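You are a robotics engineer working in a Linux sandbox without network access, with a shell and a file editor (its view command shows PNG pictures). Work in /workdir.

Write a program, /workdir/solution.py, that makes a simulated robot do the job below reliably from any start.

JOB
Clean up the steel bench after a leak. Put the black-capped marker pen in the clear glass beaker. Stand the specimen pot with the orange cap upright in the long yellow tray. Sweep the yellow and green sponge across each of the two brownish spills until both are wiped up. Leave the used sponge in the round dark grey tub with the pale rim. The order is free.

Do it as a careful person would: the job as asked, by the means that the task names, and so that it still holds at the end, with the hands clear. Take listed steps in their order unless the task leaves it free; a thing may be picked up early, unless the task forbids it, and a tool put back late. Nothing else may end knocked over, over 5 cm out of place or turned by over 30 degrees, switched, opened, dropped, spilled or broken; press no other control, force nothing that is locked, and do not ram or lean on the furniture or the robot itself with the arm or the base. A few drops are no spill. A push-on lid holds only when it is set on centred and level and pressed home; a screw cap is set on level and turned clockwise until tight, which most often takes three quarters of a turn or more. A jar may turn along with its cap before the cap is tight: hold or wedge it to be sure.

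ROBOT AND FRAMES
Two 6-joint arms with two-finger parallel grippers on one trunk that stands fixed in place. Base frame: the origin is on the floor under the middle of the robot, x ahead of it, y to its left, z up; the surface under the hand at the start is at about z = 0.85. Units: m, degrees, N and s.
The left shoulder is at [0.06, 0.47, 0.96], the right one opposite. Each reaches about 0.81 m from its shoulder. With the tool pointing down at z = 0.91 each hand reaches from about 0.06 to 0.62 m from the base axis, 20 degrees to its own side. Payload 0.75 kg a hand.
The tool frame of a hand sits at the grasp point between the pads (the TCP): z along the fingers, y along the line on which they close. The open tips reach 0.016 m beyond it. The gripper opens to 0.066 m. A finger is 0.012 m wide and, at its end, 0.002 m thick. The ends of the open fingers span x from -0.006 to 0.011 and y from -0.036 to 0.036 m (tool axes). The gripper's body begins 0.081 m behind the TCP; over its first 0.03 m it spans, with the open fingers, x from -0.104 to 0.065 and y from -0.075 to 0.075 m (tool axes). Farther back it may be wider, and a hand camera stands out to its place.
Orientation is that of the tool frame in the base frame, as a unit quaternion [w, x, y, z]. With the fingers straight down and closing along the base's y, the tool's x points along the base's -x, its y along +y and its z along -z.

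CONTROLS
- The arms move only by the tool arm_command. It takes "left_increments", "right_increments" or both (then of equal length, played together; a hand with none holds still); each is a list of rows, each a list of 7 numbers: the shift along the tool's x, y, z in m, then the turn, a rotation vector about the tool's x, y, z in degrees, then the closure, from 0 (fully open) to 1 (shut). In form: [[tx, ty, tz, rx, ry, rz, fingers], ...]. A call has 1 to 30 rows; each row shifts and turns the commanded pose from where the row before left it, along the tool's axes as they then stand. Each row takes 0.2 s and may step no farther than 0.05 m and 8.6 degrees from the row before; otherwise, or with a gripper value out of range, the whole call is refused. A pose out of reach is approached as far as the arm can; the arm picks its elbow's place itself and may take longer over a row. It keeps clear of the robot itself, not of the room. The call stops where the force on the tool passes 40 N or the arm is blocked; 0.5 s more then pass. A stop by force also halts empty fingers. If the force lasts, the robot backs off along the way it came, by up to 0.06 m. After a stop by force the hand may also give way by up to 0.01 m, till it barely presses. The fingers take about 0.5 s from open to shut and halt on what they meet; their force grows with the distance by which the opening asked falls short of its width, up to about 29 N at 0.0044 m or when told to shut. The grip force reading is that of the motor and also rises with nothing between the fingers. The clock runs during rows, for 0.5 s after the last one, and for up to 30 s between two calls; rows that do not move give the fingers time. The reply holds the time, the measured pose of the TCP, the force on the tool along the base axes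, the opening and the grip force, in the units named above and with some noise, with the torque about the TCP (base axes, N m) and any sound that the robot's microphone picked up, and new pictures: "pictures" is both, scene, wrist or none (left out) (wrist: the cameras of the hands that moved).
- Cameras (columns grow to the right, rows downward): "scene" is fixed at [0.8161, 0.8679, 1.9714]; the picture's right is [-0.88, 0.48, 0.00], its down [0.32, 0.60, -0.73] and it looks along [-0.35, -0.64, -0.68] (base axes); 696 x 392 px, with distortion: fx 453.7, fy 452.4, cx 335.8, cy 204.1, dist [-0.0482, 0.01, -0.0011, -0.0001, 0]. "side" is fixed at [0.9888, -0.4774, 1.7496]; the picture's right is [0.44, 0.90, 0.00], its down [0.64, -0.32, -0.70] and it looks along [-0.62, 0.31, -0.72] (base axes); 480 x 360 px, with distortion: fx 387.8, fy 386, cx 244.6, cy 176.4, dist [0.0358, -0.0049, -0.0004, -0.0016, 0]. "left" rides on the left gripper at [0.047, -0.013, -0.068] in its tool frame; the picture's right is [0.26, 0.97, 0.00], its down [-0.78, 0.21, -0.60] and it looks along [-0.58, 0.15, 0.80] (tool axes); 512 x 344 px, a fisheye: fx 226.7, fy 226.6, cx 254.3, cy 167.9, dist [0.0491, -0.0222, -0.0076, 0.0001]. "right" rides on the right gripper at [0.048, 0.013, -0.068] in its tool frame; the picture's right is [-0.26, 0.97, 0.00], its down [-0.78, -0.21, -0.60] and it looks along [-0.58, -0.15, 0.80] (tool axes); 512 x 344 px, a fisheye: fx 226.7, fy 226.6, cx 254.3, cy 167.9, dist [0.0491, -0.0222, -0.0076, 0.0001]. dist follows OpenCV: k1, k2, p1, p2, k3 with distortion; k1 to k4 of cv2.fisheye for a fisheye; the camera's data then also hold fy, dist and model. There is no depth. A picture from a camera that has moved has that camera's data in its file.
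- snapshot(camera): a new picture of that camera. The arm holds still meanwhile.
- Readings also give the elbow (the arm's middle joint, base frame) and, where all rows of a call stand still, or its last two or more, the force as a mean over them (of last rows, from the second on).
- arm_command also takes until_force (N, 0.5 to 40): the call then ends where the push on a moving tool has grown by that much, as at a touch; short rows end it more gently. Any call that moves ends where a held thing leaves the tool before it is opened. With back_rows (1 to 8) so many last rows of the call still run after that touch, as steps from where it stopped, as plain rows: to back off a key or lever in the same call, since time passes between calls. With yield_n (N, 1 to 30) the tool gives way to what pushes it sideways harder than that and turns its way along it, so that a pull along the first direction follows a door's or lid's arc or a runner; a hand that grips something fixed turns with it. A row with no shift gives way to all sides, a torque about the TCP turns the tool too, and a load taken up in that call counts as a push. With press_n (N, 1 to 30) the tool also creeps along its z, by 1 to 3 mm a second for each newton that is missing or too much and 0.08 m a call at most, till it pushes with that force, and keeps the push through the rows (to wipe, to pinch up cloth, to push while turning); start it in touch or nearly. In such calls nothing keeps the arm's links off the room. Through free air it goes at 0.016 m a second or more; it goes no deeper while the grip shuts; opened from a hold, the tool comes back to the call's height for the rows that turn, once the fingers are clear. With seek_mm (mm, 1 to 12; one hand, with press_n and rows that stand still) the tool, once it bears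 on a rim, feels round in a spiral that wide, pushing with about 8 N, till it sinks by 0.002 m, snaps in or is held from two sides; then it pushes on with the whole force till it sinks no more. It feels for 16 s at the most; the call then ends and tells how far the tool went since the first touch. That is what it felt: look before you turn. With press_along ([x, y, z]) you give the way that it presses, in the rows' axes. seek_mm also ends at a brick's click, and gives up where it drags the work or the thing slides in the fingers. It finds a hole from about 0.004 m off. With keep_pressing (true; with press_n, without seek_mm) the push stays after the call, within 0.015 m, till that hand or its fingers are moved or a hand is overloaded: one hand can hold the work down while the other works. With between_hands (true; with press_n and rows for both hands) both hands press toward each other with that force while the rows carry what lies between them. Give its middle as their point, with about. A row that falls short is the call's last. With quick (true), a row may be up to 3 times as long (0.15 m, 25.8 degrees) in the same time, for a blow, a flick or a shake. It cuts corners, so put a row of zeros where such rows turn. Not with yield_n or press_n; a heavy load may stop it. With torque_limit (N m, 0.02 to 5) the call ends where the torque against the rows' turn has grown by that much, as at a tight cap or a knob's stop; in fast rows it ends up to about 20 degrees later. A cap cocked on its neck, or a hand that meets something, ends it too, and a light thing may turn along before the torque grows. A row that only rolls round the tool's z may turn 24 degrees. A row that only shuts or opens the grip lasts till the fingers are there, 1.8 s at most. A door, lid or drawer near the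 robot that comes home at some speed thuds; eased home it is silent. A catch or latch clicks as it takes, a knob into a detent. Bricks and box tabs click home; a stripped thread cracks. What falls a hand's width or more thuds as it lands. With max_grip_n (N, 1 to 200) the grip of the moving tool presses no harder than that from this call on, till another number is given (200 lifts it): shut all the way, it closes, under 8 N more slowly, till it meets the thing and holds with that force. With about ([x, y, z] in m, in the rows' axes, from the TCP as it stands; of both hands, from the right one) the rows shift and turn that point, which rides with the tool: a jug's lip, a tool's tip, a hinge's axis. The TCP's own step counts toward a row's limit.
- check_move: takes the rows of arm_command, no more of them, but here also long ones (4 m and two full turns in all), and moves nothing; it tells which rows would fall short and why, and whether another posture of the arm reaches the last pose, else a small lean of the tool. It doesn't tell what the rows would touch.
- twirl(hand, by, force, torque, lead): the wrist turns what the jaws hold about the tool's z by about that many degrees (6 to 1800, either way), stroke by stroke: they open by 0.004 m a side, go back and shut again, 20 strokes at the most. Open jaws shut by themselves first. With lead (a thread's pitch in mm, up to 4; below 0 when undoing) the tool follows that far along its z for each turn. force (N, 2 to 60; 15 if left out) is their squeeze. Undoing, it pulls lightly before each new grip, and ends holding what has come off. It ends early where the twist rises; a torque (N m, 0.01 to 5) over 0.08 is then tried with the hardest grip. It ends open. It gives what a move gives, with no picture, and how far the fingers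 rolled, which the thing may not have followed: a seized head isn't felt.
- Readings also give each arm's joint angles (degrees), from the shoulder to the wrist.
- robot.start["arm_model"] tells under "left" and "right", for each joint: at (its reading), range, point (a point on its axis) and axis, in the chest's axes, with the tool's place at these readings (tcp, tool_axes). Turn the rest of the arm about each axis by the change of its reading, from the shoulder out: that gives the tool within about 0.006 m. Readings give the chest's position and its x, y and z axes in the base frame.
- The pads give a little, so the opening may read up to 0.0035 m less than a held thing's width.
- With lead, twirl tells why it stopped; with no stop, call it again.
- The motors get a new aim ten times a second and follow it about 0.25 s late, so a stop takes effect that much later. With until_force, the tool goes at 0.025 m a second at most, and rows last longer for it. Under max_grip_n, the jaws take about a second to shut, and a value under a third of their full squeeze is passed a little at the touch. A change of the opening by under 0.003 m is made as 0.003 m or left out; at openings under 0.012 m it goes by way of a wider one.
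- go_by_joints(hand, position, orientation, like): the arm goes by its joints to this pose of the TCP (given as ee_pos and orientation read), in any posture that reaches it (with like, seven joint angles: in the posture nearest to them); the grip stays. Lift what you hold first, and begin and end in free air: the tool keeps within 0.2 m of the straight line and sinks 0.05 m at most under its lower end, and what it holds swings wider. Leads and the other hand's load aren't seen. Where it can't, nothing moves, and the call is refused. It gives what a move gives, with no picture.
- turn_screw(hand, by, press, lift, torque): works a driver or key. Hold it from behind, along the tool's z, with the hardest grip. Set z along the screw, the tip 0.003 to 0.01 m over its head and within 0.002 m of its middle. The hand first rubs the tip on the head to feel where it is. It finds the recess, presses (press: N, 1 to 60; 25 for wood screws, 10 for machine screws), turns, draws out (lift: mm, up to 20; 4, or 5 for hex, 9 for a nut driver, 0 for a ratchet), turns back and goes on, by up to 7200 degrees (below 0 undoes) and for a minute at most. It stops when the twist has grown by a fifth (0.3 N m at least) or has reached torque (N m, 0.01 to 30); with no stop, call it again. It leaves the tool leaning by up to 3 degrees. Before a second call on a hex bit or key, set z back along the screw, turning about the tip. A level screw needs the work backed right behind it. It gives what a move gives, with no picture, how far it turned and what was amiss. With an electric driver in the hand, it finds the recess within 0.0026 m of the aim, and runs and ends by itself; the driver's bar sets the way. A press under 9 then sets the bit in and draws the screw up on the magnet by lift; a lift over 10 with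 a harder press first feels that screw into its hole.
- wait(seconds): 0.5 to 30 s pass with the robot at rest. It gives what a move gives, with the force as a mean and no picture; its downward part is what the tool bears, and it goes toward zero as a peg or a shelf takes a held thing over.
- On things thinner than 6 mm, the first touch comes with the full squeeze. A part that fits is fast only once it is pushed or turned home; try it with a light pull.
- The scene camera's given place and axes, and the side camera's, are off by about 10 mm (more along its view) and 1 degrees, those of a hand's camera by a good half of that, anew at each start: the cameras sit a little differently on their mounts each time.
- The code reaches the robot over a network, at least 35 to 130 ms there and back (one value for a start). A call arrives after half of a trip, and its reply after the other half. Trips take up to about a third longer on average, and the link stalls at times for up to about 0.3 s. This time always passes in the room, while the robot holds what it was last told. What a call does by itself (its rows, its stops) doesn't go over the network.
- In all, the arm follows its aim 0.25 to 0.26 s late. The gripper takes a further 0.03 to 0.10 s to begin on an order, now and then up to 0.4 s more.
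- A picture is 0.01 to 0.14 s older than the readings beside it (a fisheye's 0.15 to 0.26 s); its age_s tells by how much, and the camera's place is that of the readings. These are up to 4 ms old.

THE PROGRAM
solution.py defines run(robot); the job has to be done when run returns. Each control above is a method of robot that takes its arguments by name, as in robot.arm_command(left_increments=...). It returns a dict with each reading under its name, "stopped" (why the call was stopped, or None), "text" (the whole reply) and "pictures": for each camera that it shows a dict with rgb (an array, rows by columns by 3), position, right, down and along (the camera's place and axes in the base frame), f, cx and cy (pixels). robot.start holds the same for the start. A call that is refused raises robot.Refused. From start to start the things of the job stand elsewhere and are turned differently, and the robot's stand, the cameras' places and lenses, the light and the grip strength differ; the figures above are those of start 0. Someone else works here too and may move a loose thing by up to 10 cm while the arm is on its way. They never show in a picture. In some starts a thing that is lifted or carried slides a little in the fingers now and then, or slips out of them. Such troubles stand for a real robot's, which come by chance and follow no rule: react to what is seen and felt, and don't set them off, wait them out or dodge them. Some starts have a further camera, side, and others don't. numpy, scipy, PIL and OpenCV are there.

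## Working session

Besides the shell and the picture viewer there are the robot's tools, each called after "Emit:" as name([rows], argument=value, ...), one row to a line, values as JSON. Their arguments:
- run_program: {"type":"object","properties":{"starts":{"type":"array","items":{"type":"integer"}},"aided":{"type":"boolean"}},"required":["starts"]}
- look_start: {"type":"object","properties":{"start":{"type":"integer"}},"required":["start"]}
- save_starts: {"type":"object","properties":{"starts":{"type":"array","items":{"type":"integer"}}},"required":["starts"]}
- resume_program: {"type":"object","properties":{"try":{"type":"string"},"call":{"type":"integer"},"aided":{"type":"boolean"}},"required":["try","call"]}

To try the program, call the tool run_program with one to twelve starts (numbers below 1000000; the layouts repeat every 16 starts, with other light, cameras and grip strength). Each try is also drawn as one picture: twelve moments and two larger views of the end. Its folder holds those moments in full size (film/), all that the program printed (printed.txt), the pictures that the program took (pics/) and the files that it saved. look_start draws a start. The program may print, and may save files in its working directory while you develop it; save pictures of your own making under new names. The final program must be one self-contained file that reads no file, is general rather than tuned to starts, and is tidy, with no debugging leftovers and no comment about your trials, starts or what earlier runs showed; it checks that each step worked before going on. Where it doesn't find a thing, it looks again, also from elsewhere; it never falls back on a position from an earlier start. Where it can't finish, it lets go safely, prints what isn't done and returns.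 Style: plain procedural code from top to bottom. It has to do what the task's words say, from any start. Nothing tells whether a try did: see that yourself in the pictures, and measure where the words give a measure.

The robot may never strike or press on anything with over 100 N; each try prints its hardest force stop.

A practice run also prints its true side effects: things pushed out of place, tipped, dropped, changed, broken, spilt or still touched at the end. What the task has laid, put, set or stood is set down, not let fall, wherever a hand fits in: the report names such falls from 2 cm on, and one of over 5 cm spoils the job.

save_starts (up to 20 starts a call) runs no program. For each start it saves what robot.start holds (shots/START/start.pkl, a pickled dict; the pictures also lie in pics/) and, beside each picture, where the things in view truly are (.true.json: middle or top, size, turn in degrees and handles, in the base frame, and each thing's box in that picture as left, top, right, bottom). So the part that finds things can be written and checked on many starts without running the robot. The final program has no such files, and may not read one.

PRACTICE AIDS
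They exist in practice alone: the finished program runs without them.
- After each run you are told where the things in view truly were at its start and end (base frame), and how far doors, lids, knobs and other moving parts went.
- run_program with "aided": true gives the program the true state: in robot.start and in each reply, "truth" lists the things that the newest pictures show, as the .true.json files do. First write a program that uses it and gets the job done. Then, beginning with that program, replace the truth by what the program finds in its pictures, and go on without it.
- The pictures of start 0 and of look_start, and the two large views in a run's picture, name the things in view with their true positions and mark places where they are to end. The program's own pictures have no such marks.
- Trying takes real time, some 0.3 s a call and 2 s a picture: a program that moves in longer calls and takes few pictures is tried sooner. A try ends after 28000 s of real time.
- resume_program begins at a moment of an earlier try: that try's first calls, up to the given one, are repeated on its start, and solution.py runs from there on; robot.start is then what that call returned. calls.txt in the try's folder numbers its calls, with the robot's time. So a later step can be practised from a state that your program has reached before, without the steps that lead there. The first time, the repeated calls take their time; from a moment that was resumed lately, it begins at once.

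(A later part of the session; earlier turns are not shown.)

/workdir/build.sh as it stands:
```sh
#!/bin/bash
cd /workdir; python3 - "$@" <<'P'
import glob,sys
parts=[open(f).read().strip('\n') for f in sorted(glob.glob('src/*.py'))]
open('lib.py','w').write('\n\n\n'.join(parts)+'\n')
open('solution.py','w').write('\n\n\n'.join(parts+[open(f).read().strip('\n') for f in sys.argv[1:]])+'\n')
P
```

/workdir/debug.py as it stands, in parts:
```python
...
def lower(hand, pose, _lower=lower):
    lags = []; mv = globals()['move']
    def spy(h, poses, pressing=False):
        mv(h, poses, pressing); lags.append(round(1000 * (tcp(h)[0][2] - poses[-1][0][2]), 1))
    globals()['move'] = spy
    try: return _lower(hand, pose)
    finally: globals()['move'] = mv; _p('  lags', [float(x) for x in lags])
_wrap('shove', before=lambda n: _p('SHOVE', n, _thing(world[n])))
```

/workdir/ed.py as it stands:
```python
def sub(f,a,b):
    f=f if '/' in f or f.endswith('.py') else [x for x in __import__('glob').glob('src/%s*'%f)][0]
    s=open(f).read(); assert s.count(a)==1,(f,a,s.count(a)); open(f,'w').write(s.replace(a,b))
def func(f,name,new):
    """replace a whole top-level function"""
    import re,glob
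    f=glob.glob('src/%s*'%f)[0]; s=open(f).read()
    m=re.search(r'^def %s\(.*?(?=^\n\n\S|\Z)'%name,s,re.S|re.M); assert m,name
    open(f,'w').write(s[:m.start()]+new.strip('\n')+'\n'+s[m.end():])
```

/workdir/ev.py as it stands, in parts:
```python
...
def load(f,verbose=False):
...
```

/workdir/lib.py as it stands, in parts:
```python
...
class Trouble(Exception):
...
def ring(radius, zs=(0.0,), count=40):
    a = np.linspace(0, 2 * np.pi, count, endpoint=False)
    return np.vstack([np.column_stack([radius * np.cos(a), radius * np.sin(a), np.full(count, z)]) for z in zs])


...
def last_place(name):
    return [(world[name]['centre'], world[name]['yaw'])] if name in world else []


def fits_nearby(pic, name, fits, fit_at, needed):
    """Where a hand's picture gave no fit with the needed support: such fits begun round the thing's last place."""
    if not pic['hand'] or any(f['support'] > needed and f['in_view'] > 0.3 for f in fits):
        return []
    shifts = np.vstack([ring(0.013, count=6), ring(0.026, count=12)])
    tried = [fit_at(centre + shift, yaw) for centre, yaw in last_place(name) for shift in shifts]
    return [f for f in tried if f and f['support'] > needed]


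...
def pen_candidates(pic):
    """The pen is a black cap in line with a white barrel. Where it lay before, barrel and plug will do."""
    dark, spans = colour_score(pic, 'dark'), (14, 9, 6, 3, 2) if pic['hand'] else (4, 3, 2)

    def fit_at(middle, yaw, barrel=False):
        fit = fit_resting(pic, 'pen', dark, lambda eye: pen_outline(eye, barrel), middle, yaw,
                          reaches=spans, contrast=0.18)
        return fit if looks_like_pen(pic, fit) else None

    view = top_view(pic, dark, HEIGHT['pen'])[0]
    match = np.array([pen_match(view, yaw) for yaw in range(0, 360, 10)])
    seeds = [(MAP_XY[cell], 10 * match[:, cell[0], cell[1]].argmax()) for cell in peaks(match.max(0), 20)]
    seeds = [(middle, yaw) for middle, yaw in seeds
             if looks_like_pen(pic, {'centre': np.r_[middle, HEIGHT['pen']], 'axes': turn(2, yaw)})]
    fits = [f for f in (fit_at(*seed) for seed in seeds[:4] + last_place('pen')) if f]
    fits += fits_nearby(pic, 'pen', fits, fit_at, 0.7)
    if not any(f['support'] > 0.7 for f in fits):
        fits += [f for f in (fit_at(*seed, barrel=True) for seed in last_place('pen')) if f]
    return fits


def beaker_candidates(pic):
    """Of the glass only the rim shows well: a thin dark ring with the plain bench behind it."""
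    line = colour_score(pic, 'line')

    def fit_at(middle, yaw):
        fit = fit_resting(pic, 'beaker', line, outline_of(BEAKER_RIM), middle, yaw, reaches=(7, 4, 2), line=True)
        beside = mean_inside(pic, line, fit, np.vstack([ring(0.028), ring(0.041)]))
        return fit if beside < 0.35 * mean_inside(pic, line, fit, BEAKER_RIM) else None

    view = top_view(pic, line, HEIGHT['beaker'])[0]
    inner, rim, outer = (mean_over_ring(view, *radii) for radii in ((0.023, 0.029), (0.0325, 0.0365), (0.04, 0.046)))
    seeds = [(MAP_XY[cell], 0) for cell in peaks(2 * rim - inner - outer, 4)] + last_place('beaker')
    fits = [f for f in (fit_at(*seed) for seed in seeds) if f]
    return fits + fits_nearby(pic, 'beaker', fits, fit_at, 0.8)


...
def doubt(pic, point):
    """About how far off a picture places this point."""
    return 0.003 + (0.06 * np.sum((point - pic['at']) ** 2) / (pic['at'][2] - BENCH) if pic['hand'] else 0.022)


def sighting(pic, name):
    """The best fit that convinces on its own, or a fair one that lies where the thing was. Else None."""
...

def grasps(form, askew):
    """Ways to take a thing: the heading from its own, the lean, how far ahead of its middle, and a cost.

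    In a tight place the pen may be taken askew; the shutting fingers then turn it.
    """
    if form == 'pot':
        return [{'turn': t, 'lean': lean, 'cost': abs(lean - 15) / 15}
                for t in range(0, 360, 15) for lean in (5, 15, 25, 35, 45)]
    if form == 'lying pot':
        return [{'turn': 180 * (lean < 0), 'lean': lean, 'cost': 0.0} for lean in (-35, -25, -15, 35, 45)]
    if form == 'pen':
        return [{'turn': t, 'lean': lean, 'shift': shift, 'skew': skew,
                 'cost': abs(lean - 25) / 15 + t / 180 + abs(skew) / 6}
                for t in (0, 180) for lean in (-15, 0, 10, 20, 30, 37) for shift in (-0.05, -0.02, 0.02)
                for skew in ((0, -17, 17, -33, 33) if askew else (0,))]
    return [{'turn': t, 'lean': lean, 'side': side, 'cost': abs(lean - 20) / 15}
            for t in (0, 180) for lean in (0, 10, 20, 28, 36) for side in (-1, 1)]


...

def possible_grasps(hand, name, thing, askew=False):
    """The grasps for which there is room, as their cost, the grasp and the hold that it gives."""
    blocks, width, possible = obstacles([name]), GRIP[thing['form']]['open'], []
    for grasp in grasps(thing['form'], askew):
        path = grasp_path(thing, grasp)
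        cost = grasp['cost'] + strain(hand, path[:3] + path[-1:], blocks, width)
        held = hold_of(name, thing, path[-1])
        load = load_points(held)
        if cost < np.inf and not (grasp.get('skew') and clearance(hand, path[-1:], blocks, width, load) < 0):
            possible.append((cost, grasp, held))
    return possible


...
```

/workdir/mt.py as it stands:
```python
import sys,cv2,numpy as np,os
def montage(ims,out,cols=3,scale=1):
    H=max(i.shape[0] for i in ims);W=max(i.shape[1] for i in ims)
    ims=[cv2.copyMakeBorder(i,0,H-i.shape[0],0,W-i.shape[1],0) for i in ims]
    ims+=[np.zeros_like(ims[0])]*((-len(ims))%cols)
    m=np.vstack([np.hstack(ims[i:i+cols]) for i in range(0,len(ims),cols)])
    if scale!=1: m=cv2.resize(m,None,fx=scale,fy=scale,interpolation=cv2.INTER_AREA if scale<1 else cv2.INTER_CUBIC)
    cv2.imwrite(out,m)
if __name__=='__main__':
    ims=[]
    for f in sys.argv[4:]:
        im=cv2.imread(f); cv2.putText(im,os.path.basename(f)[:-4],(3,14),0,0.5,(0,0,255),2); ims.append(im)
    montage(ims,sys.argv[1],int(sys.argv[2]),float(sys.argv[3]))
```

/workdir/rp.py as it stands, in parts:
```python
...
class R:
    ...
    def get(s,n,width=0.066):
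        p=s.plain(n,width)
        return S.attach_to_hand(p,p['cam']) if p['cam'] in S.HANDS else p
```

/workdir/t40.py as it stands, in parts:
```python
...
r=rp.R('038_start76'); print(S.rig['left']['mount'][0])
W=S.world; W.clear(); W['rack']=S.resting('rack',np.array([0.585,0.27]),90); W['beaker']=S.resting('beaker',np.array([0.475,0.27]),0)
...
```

View /workdir/v/a.png

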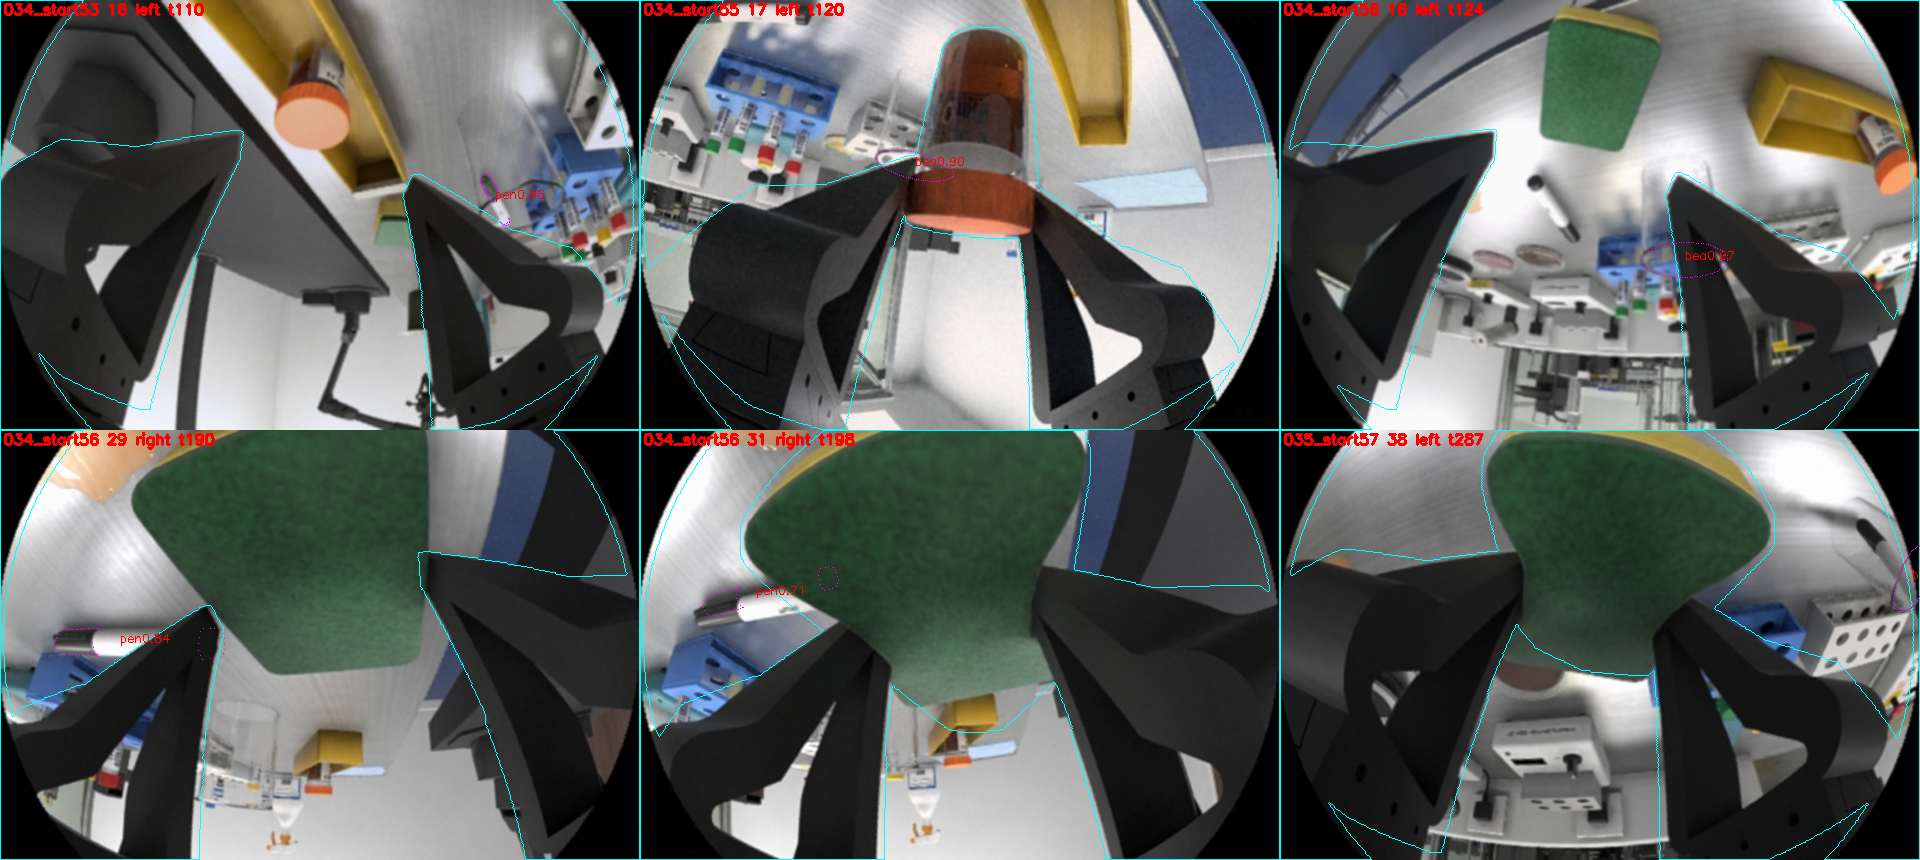

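```bash
cd /workdir && cat > e_.py <<'E'
from ed import *
func('60','fits_nearby','''
def fits_nearby(pic, name, fits, fit_at):
    """Close up, a thing may show too far from its last place for one fit. If none is good, begin others round it."""
    if any(f['support'] > 0.7 and f['in_view'] > 0.3 for f in fits):
        return []
    shifts = np.vstack([ring(0.013, count=6), ring(0.026, count=12)])
    tried = [fit_at(centre + shift, yaw) for centre, yaw in last_place(name) if doubt(pic, centre) < 0.018
             for shift in shifts]
    return [f for f in tried if f and f['support'] > 0.8]
''')
sub('60','''    fits += fits_nearby(pic, 'pen', fits, fit_at, 0.7)
''','')
sub('60','''barrel=True) for seed in last_place('pen')) if f]
    return fits
''','''barrel=True) for seed in last_place('pen')) if f]
    return fits + fits_nearby(pic, 'pen', fits, fit_at)
''')
sub('60',"fits_nearby(pic, 'beaker', fits, fit_at, 0.8)","fits_nearby(pic, 'beaker', fits, fit_at)")
E
python3 e_.py && ./build.sh && python3 t40.py | grep -E "cands|^[0-9]" | cut -c1-60,200- | awk '{print $1,$NF}' && python3 t41.py | grep -E -- "->" ; python3 - <<'E'
import pickle,sys,numpy as np,lib as S,pv
R=pickle.load(open('diff.pkl','rb'))
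d=lambda f,w: f and '%s s%.2f v%.2f'%(np.round(1000*(f['centre']-w)).astype(int),f['support'],f['in_view'])
for run,i,name,w,lost,a,b in R:
    p=pv.get(run,i); print(run,i,name,'%.3f'%S.doubt(p,w),d(a,w),'->',d(S.sighting(p,name),w))
E
```

```text
620 20.]
cands np.float64(0.22)),
647 37.]
cands False
675 37.]
cands np.float64(0.43)),
701 -0.]
cands True
   -> [0.46  0.284 0.929]
   -> None
   -> [0.465 0.265 0.938]
   -> [0.461 0.282 0.942]
   -> None
   -> [0.451 0.277 0.929]
   -> [0.467 0.284 0.943]
   -> [0.449 0.267 0.933]
   -> None
033_start46 15 beaker 0.012 None -> [-5 -1  8] s1.00 v0.30
033_start47 16 pen 0.036 None -> None
033_start47 51 beaker 0.013 None -> [-7  1 -3] s1.00 v0.29
033_start47 53 beaker 0.012 None -> [ 1  2 -1] s1.00 v0.26
034_start53 14 beaker 0.019 [-6 25  5] s0.72 v1.00 -> [-6 25  5] s0.72 v1.00
034_start53 16 pen 0.058 None -> None
034_start53 16 beaker 0.020 None -> None
034_start55 17 beaker 0.027 None -> None
034_start55 27 beaker 0.014 None -> [ 3  1 -4] s1.00 v0.30
034_start55 28 beaker 0.012 None -> [ 4  2 -5] s1.00 v0.30
034_start56 16 beaker 0.021 None -> None
034_start56 29 pen 0.032 [-12  -2   4] s0.84 v0.39 -> [-12  -2   4] s0.84 v0.39
034_start56 31 pen 0.024 [-13  -5   6] s1.00 v0.33 -> [-13  -5   6] s1.00 v0.33
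035_start57 17 beaker 0.013 [ 6 -4  8] s0.79 v0.60 -> [ 6 -4  8] s0.79 v0.60
035_start57 38 beaker 0.023 None -> None
035_start59 15 beaker 0.012 None -> [-7 -1  6] s0.88 v0.30
035_start59 16 beaker 0.012 None -> [0 5 1] s0.82 v0.28
```

```bash
cd /workdir && cat >> t40.py <<'E'
for n in (647,675):
    W['pen']=dict(pen); p=r.get(n,0.046); s=S.sighting(p,'pen'); print(n,S.doubt(p,pen['centre']),s and (s['centre'],s['support']))
E
python3 t40.py | tail -2
```

```text
647 0.02924303632011158 None
675 0.029462103998871298 None
```

```bash
cd /workdir && sed -i 's/if doubt(pic, centre) < 0.018/if doubt(pic, centre) < 0.035/' src/60_find.py && ./build.sh && python3 t40.py | tail -2; cat gen.py | head -60
```

```text
647 0.02924303632011158 (array([0.435, 0.197, 0.84 ]), np.float64(0.8166666666666667))
675 0.029462103998871298 (array([0.435, 0.196, 0.84 ]), np.float64(0.8833333333333333))
import numpy as np, lib as S
SZ={'tub':(0.108,(0,0)),'tray':(0,(0.12,0.028)),'beaker':(0.037,(0,0)),'pot':(0.021,(0,0)),'pen':(0.009,(0.06,0)),'sponge':(0,(0.048,0.033))}
def outline(n,t):
    r,h=SZ[n]
    pts=S.grid(np.linspace(-h[0],h[0],9),np.linspace(-h[1],h[1],3),[0])@S.turn(2,t['yaw']).T+t['centre']
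    return pts,r
def gap(n,t,W,skip=()):
    pts,r=outline(n,t); g=1
    for m in SZ:
        if m!=n and m in W and m not in skip:
            g=min(g,S.footprint_gap(pts,S.block(W[m]['centre'],0,SZ[m][0],SZ[m][1],W[m]['yaw'])).min()-r)
    g=min(g,S.footprint_gap(pts,S.block(W['rack']['centre'],0,0,(0.037,0.074))).min()-r)
    return g
def layout(rng,margin=0.015):
    W=S.world; W.clear(); U=rng.uniform
    p=np.array([rng.choice([0.255,0.255,0.305,0.355,0.405]),rng.choice([-0.13,-0.08,-0.08,-0.03,0.02])])
    W['pot']=S.resting('pot',p,0); W['rack']=S.resting('rack',p+[0.28,0.3],90)
    W['tub']=S.resting('tub',p+[U(0.05,0.09),U(-0.46,-0.28)],0)
    for n,x,y in (('tray',(-0.01,0.075),(0.42,0.57)),('sponge',(-0.015,0.075),(0.13,0.31)),('beaker',(0.115,0.19),(0.3,0.51)),('pen',(0.085,0.19),(0.16,0.28))):
        for _ in range(200):
            t=S.resting(n,p+[U(*x),U(*y)],U(-180,180))
            if gap(n,t,W)>margin and outline(n,t)[0][:,0].min()>p[0]-0.055: break
        else: return layout(rng,margin)
        W[n]=t
    a=np.linspace(0,6.28,60); disc=np.vstack([np.c_[r*np.cos(a),r*np.sin(a)] for r in (0.01,0.025,0.04)])
    W['spills']=[{'points':p+c+disc,'left':p+c+disc} for c in ([0.095,0.08],[0.12,-0.085])]
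    W['front']=min(W[n]['centre'][0] for n in S.THINGS)+0.02
    return W
def nudge(rng,name,margin=0.008):
    W=S.world
    for _ in range(200):
        t=dict(W[name]); t['centre']=t['centre']+rng.uniform(0.04,0.1)*S.along(rng.uniform(0,360))
        if gap(name,t,W)>margin and W['rack']['centre'][0]-0.33<t['centre'][0]<W['rack']['centre'][0]-0.04: W[name]=t; return
def noise(rng,s):
    for n in S.THINGS:
        S.world[n]['centre']=S.world[n]['centre']+np.r_[rng.normal(0,s,2),0]
        S.world[n]['yaw']+=rng.normal(0,300*s)
```

```bash
cd /workdir && time python3 t45.py
```

```text
40 {'base': np.int64(0), 'leans': np.int64(9), 'shifts': np.int64(15), 'end': np.int64(6), 'far': np.int64(9), 'skew': np.int64(11), 'narrow': np.int64(1), 'narrow+end': np.int64(8)} 18
[71, 124, 179, 180, 182, 245, 258, 273, 354, 423, 451, 463, 549, 555, 571, 596, 602, 642, 672, 679, 731, 794]
real	0m15.817s
user	0m30.650s
sys	0m0.080s
```

```bash
cd /workdir && cat > e_.py <<'E'
from ed import *
sub('80','''    In a tight place the pen may be taken askew; the shutting fingers then turn it.
''','''    In a tight place the pen may be taken by either end, and askew; the shutting fingers then turn it.
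''')
sub('80','''        return [{'turn': t, 'lean': lean, 'shift': shift, 'skew': skew,
                 'cost': abs(lean - 25) / 15 + t / 180 + abs(skew) / 6}
                for t in (0, 180) for lean in (-15, 0, 10, 20, 30, 37) for shift in (-0.05, -0.02, 0.02)
                for skew in ((0, -17, 17, -33, 33) if askew else (0,))]
''','''        shifts = {-0.05: 0, -0.02: 0, 0.02: 0, **({0.05: 2, -0.058: 3} if tight else {})}
        return [{'turn': t, 'lean': lean, 'shift': shift, 'skew': skew,
                 'cost': abs(lean - 25) / 15 + t / 180 + abs(skew) / 6 + shifts[shift]}
                for t in (0, 180) for lean in (-15, 0, 10, 20, 30, 37) for shift in shifts
                for skew in ((0, -17, 17, -33, 33) if tight else (0,))]
''')
sub('80','def grasps(form, askew):','def grasps(form, tight):')
sub('80','def possible_grasps(hand, name, thing, askew=False):','def possible_grasps(hand, name, thing, tight=False):')
sub('80',"grasps(thing['form'], askew):","grasps(thing['form'], tight):")
E
python3 e_.py && ./build.sh && time python3 t44.py && python3 t42.py
```

```text
{'plain': 0, 'askew': 15, 'shove': 1, 'none': 24}
71 rack x 0.69 y 0.22 pen [-0.063 -0.146] 72 beaker [-0.127  0.031] reach 0.69
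124 rack x 0.68 y 0.27 pen [-0.045 -0.093] 132 beaker [-0.098  0.034] reach 0.65
180 rack x 0.53 y 0.22 pen [-0.081  0.007] -98 beaker [-0.15   0.089] reach 0.46
182 rack x 0.64 y 0.17 pen [-0.045 -0.123] -77 beaker [-0.099  0.013] reach 0.68
245 rack x 0.69 y 0.22 pen [-0.057 -0.14 ] -90 beaker [-0.111  0.038] reach 0.69
258 rack x 0.58 y 0.22 pen [-0.176  0.021] 142 beaker [-0.168  0.074] reach 0.42
273 rack x 0.54 y 0.17 pen [-0.044 -0.121] -52 beaker [-0.124  0.002] reach 0.60
284 rack x 0.53 y 0.28 pen [-0.076 -0.025] -74 beaker [-0.135  0.068] reach 0.45
354 rack x 0.63 y 0.26 pen [-0.048 -0.164] -118 beaker [-0.099  0.111] reach 0.64
423 rack x 0.58 y 0.22 pen [-0.041 -0.098] 132 beaker [-0.09  0.02] reach 0.60
441 rack x 0.59 y 0.22 pen [-0.079  0.015] -73 beaker [-0.121  0.156] reach 0.51
451 rack x 0.64 y 0.22 pen [-0.057 -0.075] 140 beaker [-0.155  0.011] reach 0.61
463 rack x 0.63 y 0.32 pen [-0.055 -0.206] -90 beaker [-0.106  0.019] reach 0.63
549 rack x 0.53 y 0.17 pen [-0.065 -0.039] -82 beaker [-0.148  0.084] reach 0.53
555 rack x 0.58 y 0.21 pen [-0.063 -0.024] 90 beaker [-0.092  0.112] reach 0.54
571 rack x 0.68 y 0.26 pen [-0.069 -0.077] -32 beaker [-0.158  0.015] reach 0.62
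596 rack x 0.64 y 0.27 pen [-0.063 -0.159] -97 beaker [-0.102  0.017] reach 0.63
602 rack x 0.53 y 0.22 pen [-0.045 -0.156] -89 beaker [-0.127  0.106] reach 0.59
642 rack x 0.54 y 0.22 pen [-0.051 -0.091] -65 beaker [-0.131  0.128] reach 0.54
672 rack x 0.68 y 0.27 pen [-0.067 -0.004] -79 beaker [-0.14   0.113] reach 0.59
679 rack x 0.64 y 0.22 pen [-0.064 -0.163] -89 beaker [-0.117  0.186] reach 0.66
731 rack x 0.63 y 0.22 pen [-0.06  -0.082] -62 beaker [-0.141  0.029] reach 0.61
744 rack x 0.68 y 0.22 pen [-0.076 -0.161] -113 beaker [-0.114 -0.003] reach 0.68
794 rack x 0.68 y 0.22 pen [-0.065 -0.085] -31 beaker [-0.091  0.042] reach 0.65
0 [0.451 0.16 ] [0.535 0.22 ] [0.385 0.254] {'left': 12, 'right': 1} direct [(np.float64(10.696944100342828), {'turn': 180, 'lean': 0, 'shift': -0.05, 'skew': 0, 'cost': 2.666666666666667})] relay (np.float64(10.529962507782603), {'turn': 180, 'lean': 0, 'shift': -0.05, 'skew': 0, 'cost': 2.666666666666667}) shove [0, 0] 8s
1 [0.451 0.171] [0.529 0.222] [0.376 0.248] {'left': 3, 'right': 0} direct [] relay (np.float64(13.264226515961465), {'turn': 0, 'lean': 0, 'shift': 0.05, 'skew': 0, 'cost': 3.666666666666667}) shove [0, 0] 8s
2 [0.448 0.17 ] [0.532 0.211] [0.382 0.262] {'left': 5, 'right': 0} direct [] relay (np.float64(14.134780064366058), {'turn': 180, 'lean': 37, 'shift': 0.02, 'skew': -33, 'cost': 7.3}) shove [2, 0] 7s
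3 [0.448 0.16 ] [0.545 0.226] [0.375 0.255] {'left': 40, 'right': 1} direct [(np.float64(7.599065728697321), {'turn': 180, 'lean': 0, 'shift': -0.05, 'skew': 0, 'cost': 2.666666666666667})] relay (np.float64(7.432084136137096), {'turn': 180, 'lean': 0, 'shift': -0.05, 'skew': 0, 'cost': 2.666666666666667}) shove [14, 0] 8s
4 [0.463 0.161] [0.526 0.218] [0.392 0.25 ] {'left': 3, 'right': 0} direct [(np.float64(13.627678401085214), {'turn': 180, 'lean': 0, 'shift': -0.05, 'skew': 0, 'cost': 2.666666666666667})] relay (np.float64(13.46069680852499), {'turn': 180, 'lean': 0, 'shift': -0.05, 'skew': 0, 'cost': 2.666666666666667}) shove [0, 0] 6s
5 [0.446 0.161] [0.531 0.215] [0.381 0.264] {'left': 13, 'right': 1} direct [(np.float64(12.942089966586009), {'turn': 180, 'lean': 0, 'shift': -0.05, 'skew': 0, 'cost': 2.666666666666667})] relay (np.float64(11.555200695862403), {'turn': 0, 'lean': 0, 'shift': 0.05, 'skew': -17, 'cost': 6.5}) shove [13, 0] 8s
6 [0.444 0.163] [0.527 0.218] [0.392 0.23 ] {'left': 6, 'right': 0} direct [(np.float64(13.412873907006004), {'turn': 180, 'lean': 0, 'shift': -0.05, 'skew': 0, 'cost': 2.666666666666667})] relay (np.float64(11.715670019560342), {'turn': 0, 'lean': 0, 'shift': 0.05, 'skew': 0, 'cost': 3.666666666666667}) shove [0, 0] 7s
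7 [0.442 0.162] [0.541 0.239] [0.381 0.253] {'left': 45, 'right': 2} direct [(np.float64(7.960686829433695), {'turn': 180, 'lean': 0, 'shift': -0.05, 'skew': 0, 'cost': 2.666666666666667})] relay (np.float64(4.923589589184164), {'turn': 0, 'lean': 0, 'shift': 0.05, 'skew': 0, 'cost': 3.666666666666667}) shove [7, 0] 8s
real	0m37.449s
user	1m12.465s
sys	0m0.047s
```

```bash
cd /workdir && sed -i "s/lags.append(round(1000 \* (tcp(h)\[0\]\[2\] - poses\[-1\]\[0\]\[2\]), 1))/lags.append(round(1000 * (tcp(h)[0][2] - poses[-1][0][2]), 1)); fz.append(rig['reply'][h + '_contact_force'][2])/; s/    lags = \[\]; mv/    lags = []; fz = []; mv/; s/_p('  lags', \[float(x) for x in lags\])/_p('  lags', [float(x) for x in lags], 'fz', fz)/" debug.py && tail -9 debug.py && ./build.sh debug.py
```

```text
    finally: pickle.dump(_pics, open('pics.pkl', 'wb'))
def lower(hand, pose, _lower=lower):
    lags = []; fz = []; mv = globals()['move']
    def spy(h, poses, pressing=False):
        mv(h, poses, pressing); lags.append(round(1000 * (tcp(h)[0][2] - poses[-1][0][2]), 1)); fz.append(rig['reply'][h + '_contact_force'][2])
    globals()['move'] = spy
    try: return _lower(hand, pose)
    finally: globals()['move'] = mv; _p('  lags', [float(x) for x in lags], 'fz', fz)
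_wrap('shove', before=lambda n: _p('SHOVE', n, _thing(world[n])))
```

Emit:
run_program(starts=[76,78,79,80,81,82])

```text
start 76: the program ran to its end; ended at 497 s after 397 calls; force stops 0; side effects: none; picture: runs/041_start76/film.png
truly, at the start (base frame, m): marker pen middle [0.394, 0.204, 0.859], turned 90.0 degrees; lab beaker middle [0.475, 0.27, 0.897], turned 55.0 degrees; specimen pot middle [0.305, -0.03, 0.884], turned 90.0 degrees; drip tray top [0.353, 0.534, 0.854], turned -74.0 degrees; sponge middle [0.314, 0.276, 0.866]; waste tub middle [0.383, -0.422, 0.92], turned 24.0 degrees; pot cap middle [0.305, -0.03, 0.915], turned 90.0 degrees; tube cap middle [0.567, 0.252, 0.948], turned -99.0 degrees; wire loop middle [0.581, -0.372, 0.96], turned 90.0 degrees; tube cap middle [0.567, 0.288, 0.948], turned -110.0 degrees; incubator switch middle [0.65, -0.6, 1.111], turned to 0.0 degrees (shut 0.0, open 90.0); wire loop middle [0.581, -0.328, 0.96], turned 90.0 degrees; tube cap middle [0.603, 0.216, 0.948], turned -66.0 degrees; sample tube middle [0.567, 0.252, 0.903], turned -99.0 degrees; tube cap middle [0.603, 0.288, 0.948], turned -77.0 degrees; sample tube middle [0.567, 0.288, 0.903], turned -110.0 degrees
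truly, at the end (base frame, m): marker pen middle [0.469, 0.264, 0.921], turned -13.0 degrees; lab beaker middle [0.477, 0.268, 0.897], turned 56.0 degrees; specimen pot middle [0.361, 0.523, 0.888], turned -33.0 degrees; drip tray top [0.353, 0.534, 0.854], turned -74.0 degrees; sponge middle [0.38, -0.419, 0.87]; waste tub middle [0.383, -0.422, 0.92], turned 24.0 degrees; pot cap middle [0.361, 0.523, 0.919], turned -33.0 degrees; yellow drip tray middle [0.353, 0.535, 0.871], turned -74.0 degrees; wire loop middle [0.581, -0.372, 0.96], turned 90.0 degrees; wire loop middle [0.581, -0.328, 0.96], turned 90.0 degrees; incubator switch middle [0.65, -0.6, 1.111], turned to 0.0 degrees (shut 0.0, open 90.0); tube cap middle [0.567, 0.288, 0.948], turned -110.0 degrees; tube cap middle [0.603, 0.324, 0.948], turned -88.0 degrees; white tube rack middle [0.585, 0.46, 0.875], turned -90.0 degrees; tube cap middle [0.567, 0.252, 0.948], turned -99.0 degrees; tube cap middle [0.603, 0.288, 0.948], turned -77.0 degrees
truly, parts that move: incubator switch turns from 0 (shut) to 90 (open) degrees: 0 at the start, 0 to 0 on the way, 0 at the end; turntable disc turns from 0 (shut) to 360 (open) degrees: 0 at the start, 0 to 0 on the way, 0 at the end; incubator door turns from 0 (shut) to 110 (open) degrees: 0 at the start, 0 to 0 on the way, 0 at the end; steriliser switch turns from 0 (shut) to 90 (open) degrees: 0 at the start, 0 to 0 on the way, 0 at the end

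start 78: the program ran to its end; ended at 417 s after 322 calls; force stops 0; side effects: none; picture: runs/041_start78/film.png
truly, at the start (base frame, m): marker pen middle [0.413, 0.129, 0.859], turned -68.0 degrees; lab beaker middle [0.431, 0.424, 0.897], turned 66.0 degrees; specimen pot middle [0.255, -0.08, 0.884], turned 90.0 degrees; drip tray top [0.282, 0.395, 0.854], turned 76.0 degrees; sponge middle [0.266, 0.125, 0.866]; waste tub middle [0.331, -0.529, 0.92], turned 133.0 degrees; pot cap middle [0.255, -0.08, 0.915], turned 90.0 degrees; tube cap middle [0.517, 0.202, 0.948], turned -99.0 degrees; tube cap middle [0.517, 0.238, 0.948], turned -110.0 degrees; tube cap middle [0.553, 0.166, 0.948], turned -66.0 degrees; sample tube middle [0.517, 0.202, 0.903], turned -99.0 degrees; tube cap middle [0.553, 0.238, 0.948], turned -77.0 degrees; sample tube middle [0.517, 0.238, 0.903], turned -110.0 degrees; tube cap middle [0.553, 0.274, 0.948], turned -88.0 degrees; sample tube middle [0.553, 0.166, 0.903], turned -66.0 degrees; petri dish lid middle [0.54, -0.1, 0.861], turned -90.0 degrees
truly, at the end (base frame, m): marker pen middle [0.421, 0.415, 0.921], turned 35.0 degrees; lab beaker middle [0.431, 0.424, 0.897], turned 66.0 degrees; specimen pot middle [0.284, 0.403, 0.888], turned -78.0 degrees; drip tray top [0.282, 0.395, 0.854], turned 76.0 degrees; sponge middle [0.328, -0.518, 0.87]; waste tub middle [0.332, -0.527, 0.92], turned 134.0 degrees; pot cap middle [0.284, 0.403, 0.919], turned -78.0 degrees; yellow drip tray middle [0.282, 0.394, 0.871], turned 76.0 degrees; wire loop middle [0.531, -0.422, 0.96], turned 90.0 degrees; wire loop middle [0.531, -0.378, 0.96], turned 90.0 degrees; incubator switch middle [0.6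, -0.65, 1.111], turned to 0.0 degrees (shut 0.0, open 90.0); loop stand middle [0.525, -0.4, 0.872], turned -90.0 degrees; white tube rack middle [0.535, 0.41, 0.875], turned -90.0 degrees; tube cap middle [0.517, 0.238, 0.948], turned -110.0 degrees; tube cap middle [0.553, 0.274, 0.948], turned -88.0 degrees; pot cap middle [0.52, 0.68, 0.915], turned -85.0 degrees
truly, parts that move: turntable disc turns from 0 (shut) to 360 (open) degrees: 0 at the start, 0 to 0 on the way, 0 at the end; incubator switch turns from 0 (shut) to 90 (open) degrees: 0 at the start, 0 to 0 on the way, 0 at the end; steriliser switch turns from 0 (shut) to 90 (open) degrees: 0 at the start, 0 to 0 on the way, 0 at the end; block heater switch turns from 0 (shut) to 90 (open) degrees: 0 at the start, 0 to 0 on the way, 0 at the end; incubator door turns from 0 (shut) to 110 (open) degrees: 0 at the start, 0 to 0 on the way, 0 at the end; outfeed button slides from 0 (shut) to 3 (open) mm: -0 at the start, -0 to -0 on the way, -0 at the end

start 79: the program ran to its end; ended at 498 s after 397 calls; force stops 0; side effects: none; picture: runs/041_start79/film.png
truly, at the start (base frame, m): marker pen middle [0.425, 0.1, 0.859], turned -91.0 degrees; lab beaker middle [0.385, 0.254, 0.897], turned 36.0 degrees; specimen pot middle [0.255, -0.08, 0.884], turned 90.0 degrees; drip tray top [0.328, 0.411, 0.854], turned 18.0 degrees; sponge middle [0.325, 0.156, 0.866]; waste tub middle [0.333, -0.477, 0.92], turned -27.0 degrees; pot cap middle [0.255, -0.08, 0.915], turned 90.0 degrees; tube cap middle [0.517, 0.202, 0.948], turned -99.0 degrees; tube cap middle [0.517, 0.238, 0.948], turned -110.0 degrees; tube cap middle [0.553, 0.166, 0.948], turned -66.0 degrees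; tube cap middle [0.553, 0.238, 0.948], turned -77.0 degrees; tube cap middle [0.553, 0.274, 0.948], turned -88.0 degrees; sample tube middle [0.517, 0.202, 0.903], turned -99.0 degrees; sample tube middle [0.517, 0.238, 0.903], turned -110.0 degrees; sample tube middle [0.553, 0.166, 0.903], turned -66.0 degrees; sample tube middle [0.553, 0.238, 0.903], turned -77.0 degrees
truly, at the end (base frame, m): marker pen middle [0.394, 0.257, 0.918], turned 29.0 degrees; lab beaker middle [0.385, 0.254, 0.897], turned 36.0 degrees; specimen pot middle [0.334, 0.412, 0.888], turned -134.0 degrees; drip tray top [0.328, 0.411, 0.854], turned 18.0 degrees; sponge middle [0.329, -0.475, 0.87]; waste tub middle [0.333, -0.477, 0.92], turned -27.0 degrees; pot cap middle [0.334, 0.412, 0.919], turned -134.0 degrees; yellow drip tray middle [0.327, 0.411, 0.871], turned 18.0 degrees; wire loop middle [0.531, -0.422, 0.96], turned 90.0 degrees; wire loop middle [0.531, -0.378, 0.96], turned 90.0 degrees; incubator switch middle [0.6, -0.65, 1.111], turned to 0.0 degrees (shut 0.0, open 90.0); loop stand middle [0.525, -0.4, 0.872], turned -90.0 degrees; white tube rack middle [0.535, 0.41, 0.875], turned -90.0 degrees; tube cap middle [0.517, 0.238, 0.948], turned -110.0 degrees; tube cap middle [0.553, 0.274, 0.948], turned -88.0 degrees; pot cap middle [0.52, 0.68, 0.915], turned -85.0 degrees
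truly, parts that move: turntable disc turns from 0 (shut) to 360 (open) degrees: 0 at the start, 0 to 0 on the way, 0 at the end; incubator switch turns from 0 (shut) to 90 (open) degrees: 0 at the start, 0 to 0 on the way, 0 at the end; block heater switch turns from 0 (shut) to 90 (open) degrees: 0 at the start, 0 to 0 on the way, 0 at the end; steriliser switch turns from 0 (shut) to 90 (open) degrees: 0 at the start, 0 to 0 on the way, 0 at the end; incubator door turns from 0 (shut) to 110 (open) degrees: 0 at the start, 0 to 0 on the way, 0 at the end

start 80: the program ran to its end; ended at 440 s after 337 calls; force stops 0; side effects: none; picture: runs/041_start80/film.png
truly, at the start (base frame, m): marker pen middle [0.412, 0.147, 0.859], turned 177.0 degrees; lab beaker middle [0.447, 0.298, 0.897], turned 23.0 degrees; specimen pot middle [0.305, -0.13, 0.884], turned 90.0 degrees; drip tray top [0.296, 0.364, 0.854], turned -81.0 degrees; sponge middle [0.322, 0.069, 0.866]; waste tub middle [0.393, -0.514, 0.92], turned -9.0 degrees; pot cap middle [0.305, -0.13, 0.915], turned 90.0 degrees; tube cap middle [0.567, 0.152, 0.948], turned -99.0 degrees; tube cap middle [0.567, 0.188, 0.948], turned -110.0 degrees; yellow drip tray middle [0.296, 0.366, 0.871], turned -81.0 degrees; tube cap middle [0.603, 0.116, 0.948], turned -66.0 degrees; sample tube middle [0.567, 0.152, 0.903], turned -99.0 degrees; tube cap middle [0.603, 0.188, 0.948], turned -77.0 degrees; sample tube middle [0.567, 0.188, 0.903], turned -110.0 degrees; tube cap middle [0.603, 0.224, 0.948], turned -88.0 degrees; sample tube middle [0.603, 0.116, 0.903], turned -66.0 degrees
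truly, at the end (base frame, m): marker pen middle [0.447, 0.284, 0.921], turned -109.0 degrees; lab beaker middle [0.447, 0.298, 0.897], turned 23.0 degrees; specimen pot middle [0.299, 0.352, 0.888], turned 42.0 degrees; drip tray top [0.296, 0.364, 0.854], turned -81.0 degrees; sponge middle [0.387, -0.507, 0.87]; waste tub middle [0.393, -0.514, 0.92], turned -9.0 degrees; pot cap middle [0.299, 0.352, 0.919], turned 42.0 degrees; yellow drip tray middle [0.296, 0.366, 0.871], turned -81.0 degrees; wire loop middle [0.582, -0.472, 0.96], turned 90.0 degrees; wire loop middle [0.582, -0.428, 0.96], turned 90.0 degrees; pot cap middle [0.57, 0.63, 0.915], turned -85.0 degrees; loop stand middle [0.575, -0.45, 0.872], turned -90.0 degrees; specimen pot middle [0.57, 0.63, 0.884], turned -85.0 degrees; white tube rack middle [0.585, 0.36, 0.875], turned -90.0 degrees; incubator switch middle [0.65, -0.7, 1.111], turned to 0.0 degrees (shut 0.0, open 90.0); turntable disc middle [0.59, -0.29, 0.877], turned to 0.0 degrees (shut 0.0, open 360.0)
truly, parts that move: turntable disc turns from 0 (shut) to 360 (open) degrees: 0 at the start, 0 to 0 on the way, 0 at the end; incubator switch turns from 0 (shut) to 90 (open) degrees: 0 at the start, 0 to 0 on the way, 0 at the end; steriliser switch turns from 0 (shut) to 90 (open) degrees: 0 at the start, 0 to 0 on the way, 0 at the end; incubator door turns from 0 (shut) to 110 (open) degrees: 0 at the start, 0 to 0 on the way, 0 at the end
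Trouble: the pen is not where it was

start 81: the program ran to its end; ended at 478 s after 390 calls; force stops 0; side effects: none; picture: runs/041_start81/film.png
truly, at the start (base frame, m): marker pen middle [0.489, 0.152, 0.859], turned -51.0 degrees; lab beaker middle [0.542, 0.328, 0.897], turned 5.0 degrees; specimen pot middle [0.355, -0.08, 0.884], turned 90.0 degrees; drip tray top [0.424, 0.465, 0.854], turned 25.0 degrees; sponge middle [0.38, 0.169, 0.866]; waste tub middle [0.44, -0.464, 0.92], turned 62.0 degrees; pot cap middle [0.355, -0.08, 0.915], turned 90.0 degrees; tube cap middle [0.617, 0.202, 0.948], turned -99.0 degrees; tube cap middle [0.617, 0.238, 0.948], turned -110.0 degrees
truly, at the end (base frame, m): marker pen middle [0.555, 0.315, 0.92], turned 110.0 degrees; lab beaker middle [0.543, 0.328, 0.897], turned 5.0 degrees; specimen pot middle [0.44, 0.477, 0.888], turned -149.0 degrees; drip tray top [0.424, 0.465, 0.854], turned 25.0 degrees; sponge middle [0.433, -0.465, 0.87]; waste tub middle [0.44, -0.464, 0.92], turned 62.0 degrees; pot cap middle [0.44, 0.477, 0.919], turned -149.0 degrees; yellow drip tray middle [0.423, 0.464, 0.871], turned 25.0 degrees; wire loop middle [0.631, -0.422, 0.96], turned 90.0 degrees; wire loop middle [0.631, -0.378, 0.96], turned 90.0 degrees; white tube rack middle [0.635, 0.41, 0.875], turned -90.0 degrees; loop stand middle [0.625, -0.4, 0.872], turned -90.0 degrees; tube cap middle [0.617, 0.238, 0.948], turned -110.0 degrees; pot cap middle [0.62, 0.68, 0.915], turned -85.0 degrees; incubator switch middle [0.7, -0.65, 1.111], turned to 0.0 degrees (shut 0.0, open 90.0); tube cap middle [0.653, 0.274, 0.948], turned -88.0 degrees
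truly, parts that move: turntable disc turns from 0 (shut) to 360 (open) degrees: 0 at the start, 0 to 0 on the way, 0 at the end; incubator switch turns from 0 (shut) to 90 (open) degrees: 0 at the start, 0 to 0 on the way, 0 at the end; top bench unit drawer slides from 0 (shut) to 475 (open) mm: 0 at the start, 0 to 0 on the way, 0 at the end; steriliser switch turns from 0 (shut) to 90 (open) degrees: 0 at the start, 0 to 0 on the way, 0 at the end; block heater switch turns from 0 (shut) to 90 (open) degrees: 0 at the start, 0 to 0 on the way, 0 at the end; incubator door turns from 0 (shut) to 110 (open) degrees: 0 at the start, 0 to 0 on the way, 0 at the end

start 82: the program ran to its end; ended at 475 s after 376 calls; force stops 0; side effects: none; picture: runs/041_start82/film.png
truly, at the start (base frame, m): marker pen middle [0.488, 0.088, 0.859], turned -178.0 degrees; lab beaker middle [0.523, 0.225, 0.897], turned -7.0 degrees; specimen pot middle [0.355, -0.08, 0.884], turned 90.0 degrees; drip tray top [0.395, 0.427, 0.854], turned -107.0 degrees; sponge middle [0.386, 0.209, 0.866]; waste tub middle [0.418, -0.486, 0.92], turned -41.0 degrees; pot cap middle [0.355, -0.08, 0.915], turned 90.0 degrees; tube cap middle [0.617, 0.202, 0.948], turned -99.0 degrees; tube cap middle [0.617, 0.238, 0.948], turned -110.0 degrees; yellow drip tray middle [0.395, 0.428, 0.871], turned -107.0 degrees
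truly, at the end (base frame, m): marker pen middle [0.536, 0.214, 0.921], turned -59.0 degrees; lab beaker middle [0.524, 0.224, 0.897], turned -7.0 degrees; specimen pot middle [0.391, 0.426, 0.888], turned -97.0 degrees; drip tray top [0.395, 0.427, 0.854], turned -107.0 degrees; sponge middle [0.406, -0.49, 0.87]; waste tub middle [0.418, -0.486, 0.92], turned -41.0 degrees; pot cap middle [0.391, 0.426, 0.919], turned -97.0 degrees; yellow drip tray middle [0.396, 0.429, 0.871], turned -107.0 degrees; wire loop middle [0.631, -0.422, 0.96], turned 90.0 degrees; wire loop middle [0.631, -0.378, 0.96], turned 90.0 degrees; loop stand middle [0.625, -0.4, 0.872], turned -90.0 degrees; white tube rack middle [0.635, 0.41, 0.875], turned -90.0 degrees; incubator switch middle [0.7, -0.65, 1.111], turned to 0.0 degrees (shut 0.0, open 90.0); tube cap middle [0.617, 0.238, 0.948], turned -110.0 degrees; pot cap middle [0.62, 0.68, 0.915], turned -85.0 degrees; tube cap middle [0.653, 0.274, 0.948], turned -88.0 degrees
truly, parts that move: turntable disc turns from 0 (shut) to 360 (open) degrees: 0 at the start, 0 to 0 on the way, 0 at the end; incubator switch turns from 0 (shut) to 90 (open) degrees: 0 at the start, 0 to 0 on the way, 0 at the end; top bench unit drawer slides from 0 (shut) to 475 (open) mm: 0 at the start, 0 to 0 on the way, 0 at the end; steriliser switch turns from 0 (shut) to 90 (open) degrees: 0 at the start, 0 to 0 on the way, 0 at the end; block heater switch turns from 0 (shut) to 90 (open) degrees: 0 at the start, 0 to 0 on the way, 0 at the end; incubator door turns from 0 (shut) to 110 (open) degrees: 0 at the start, 0 to 0 on the way, 0 at the end
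```

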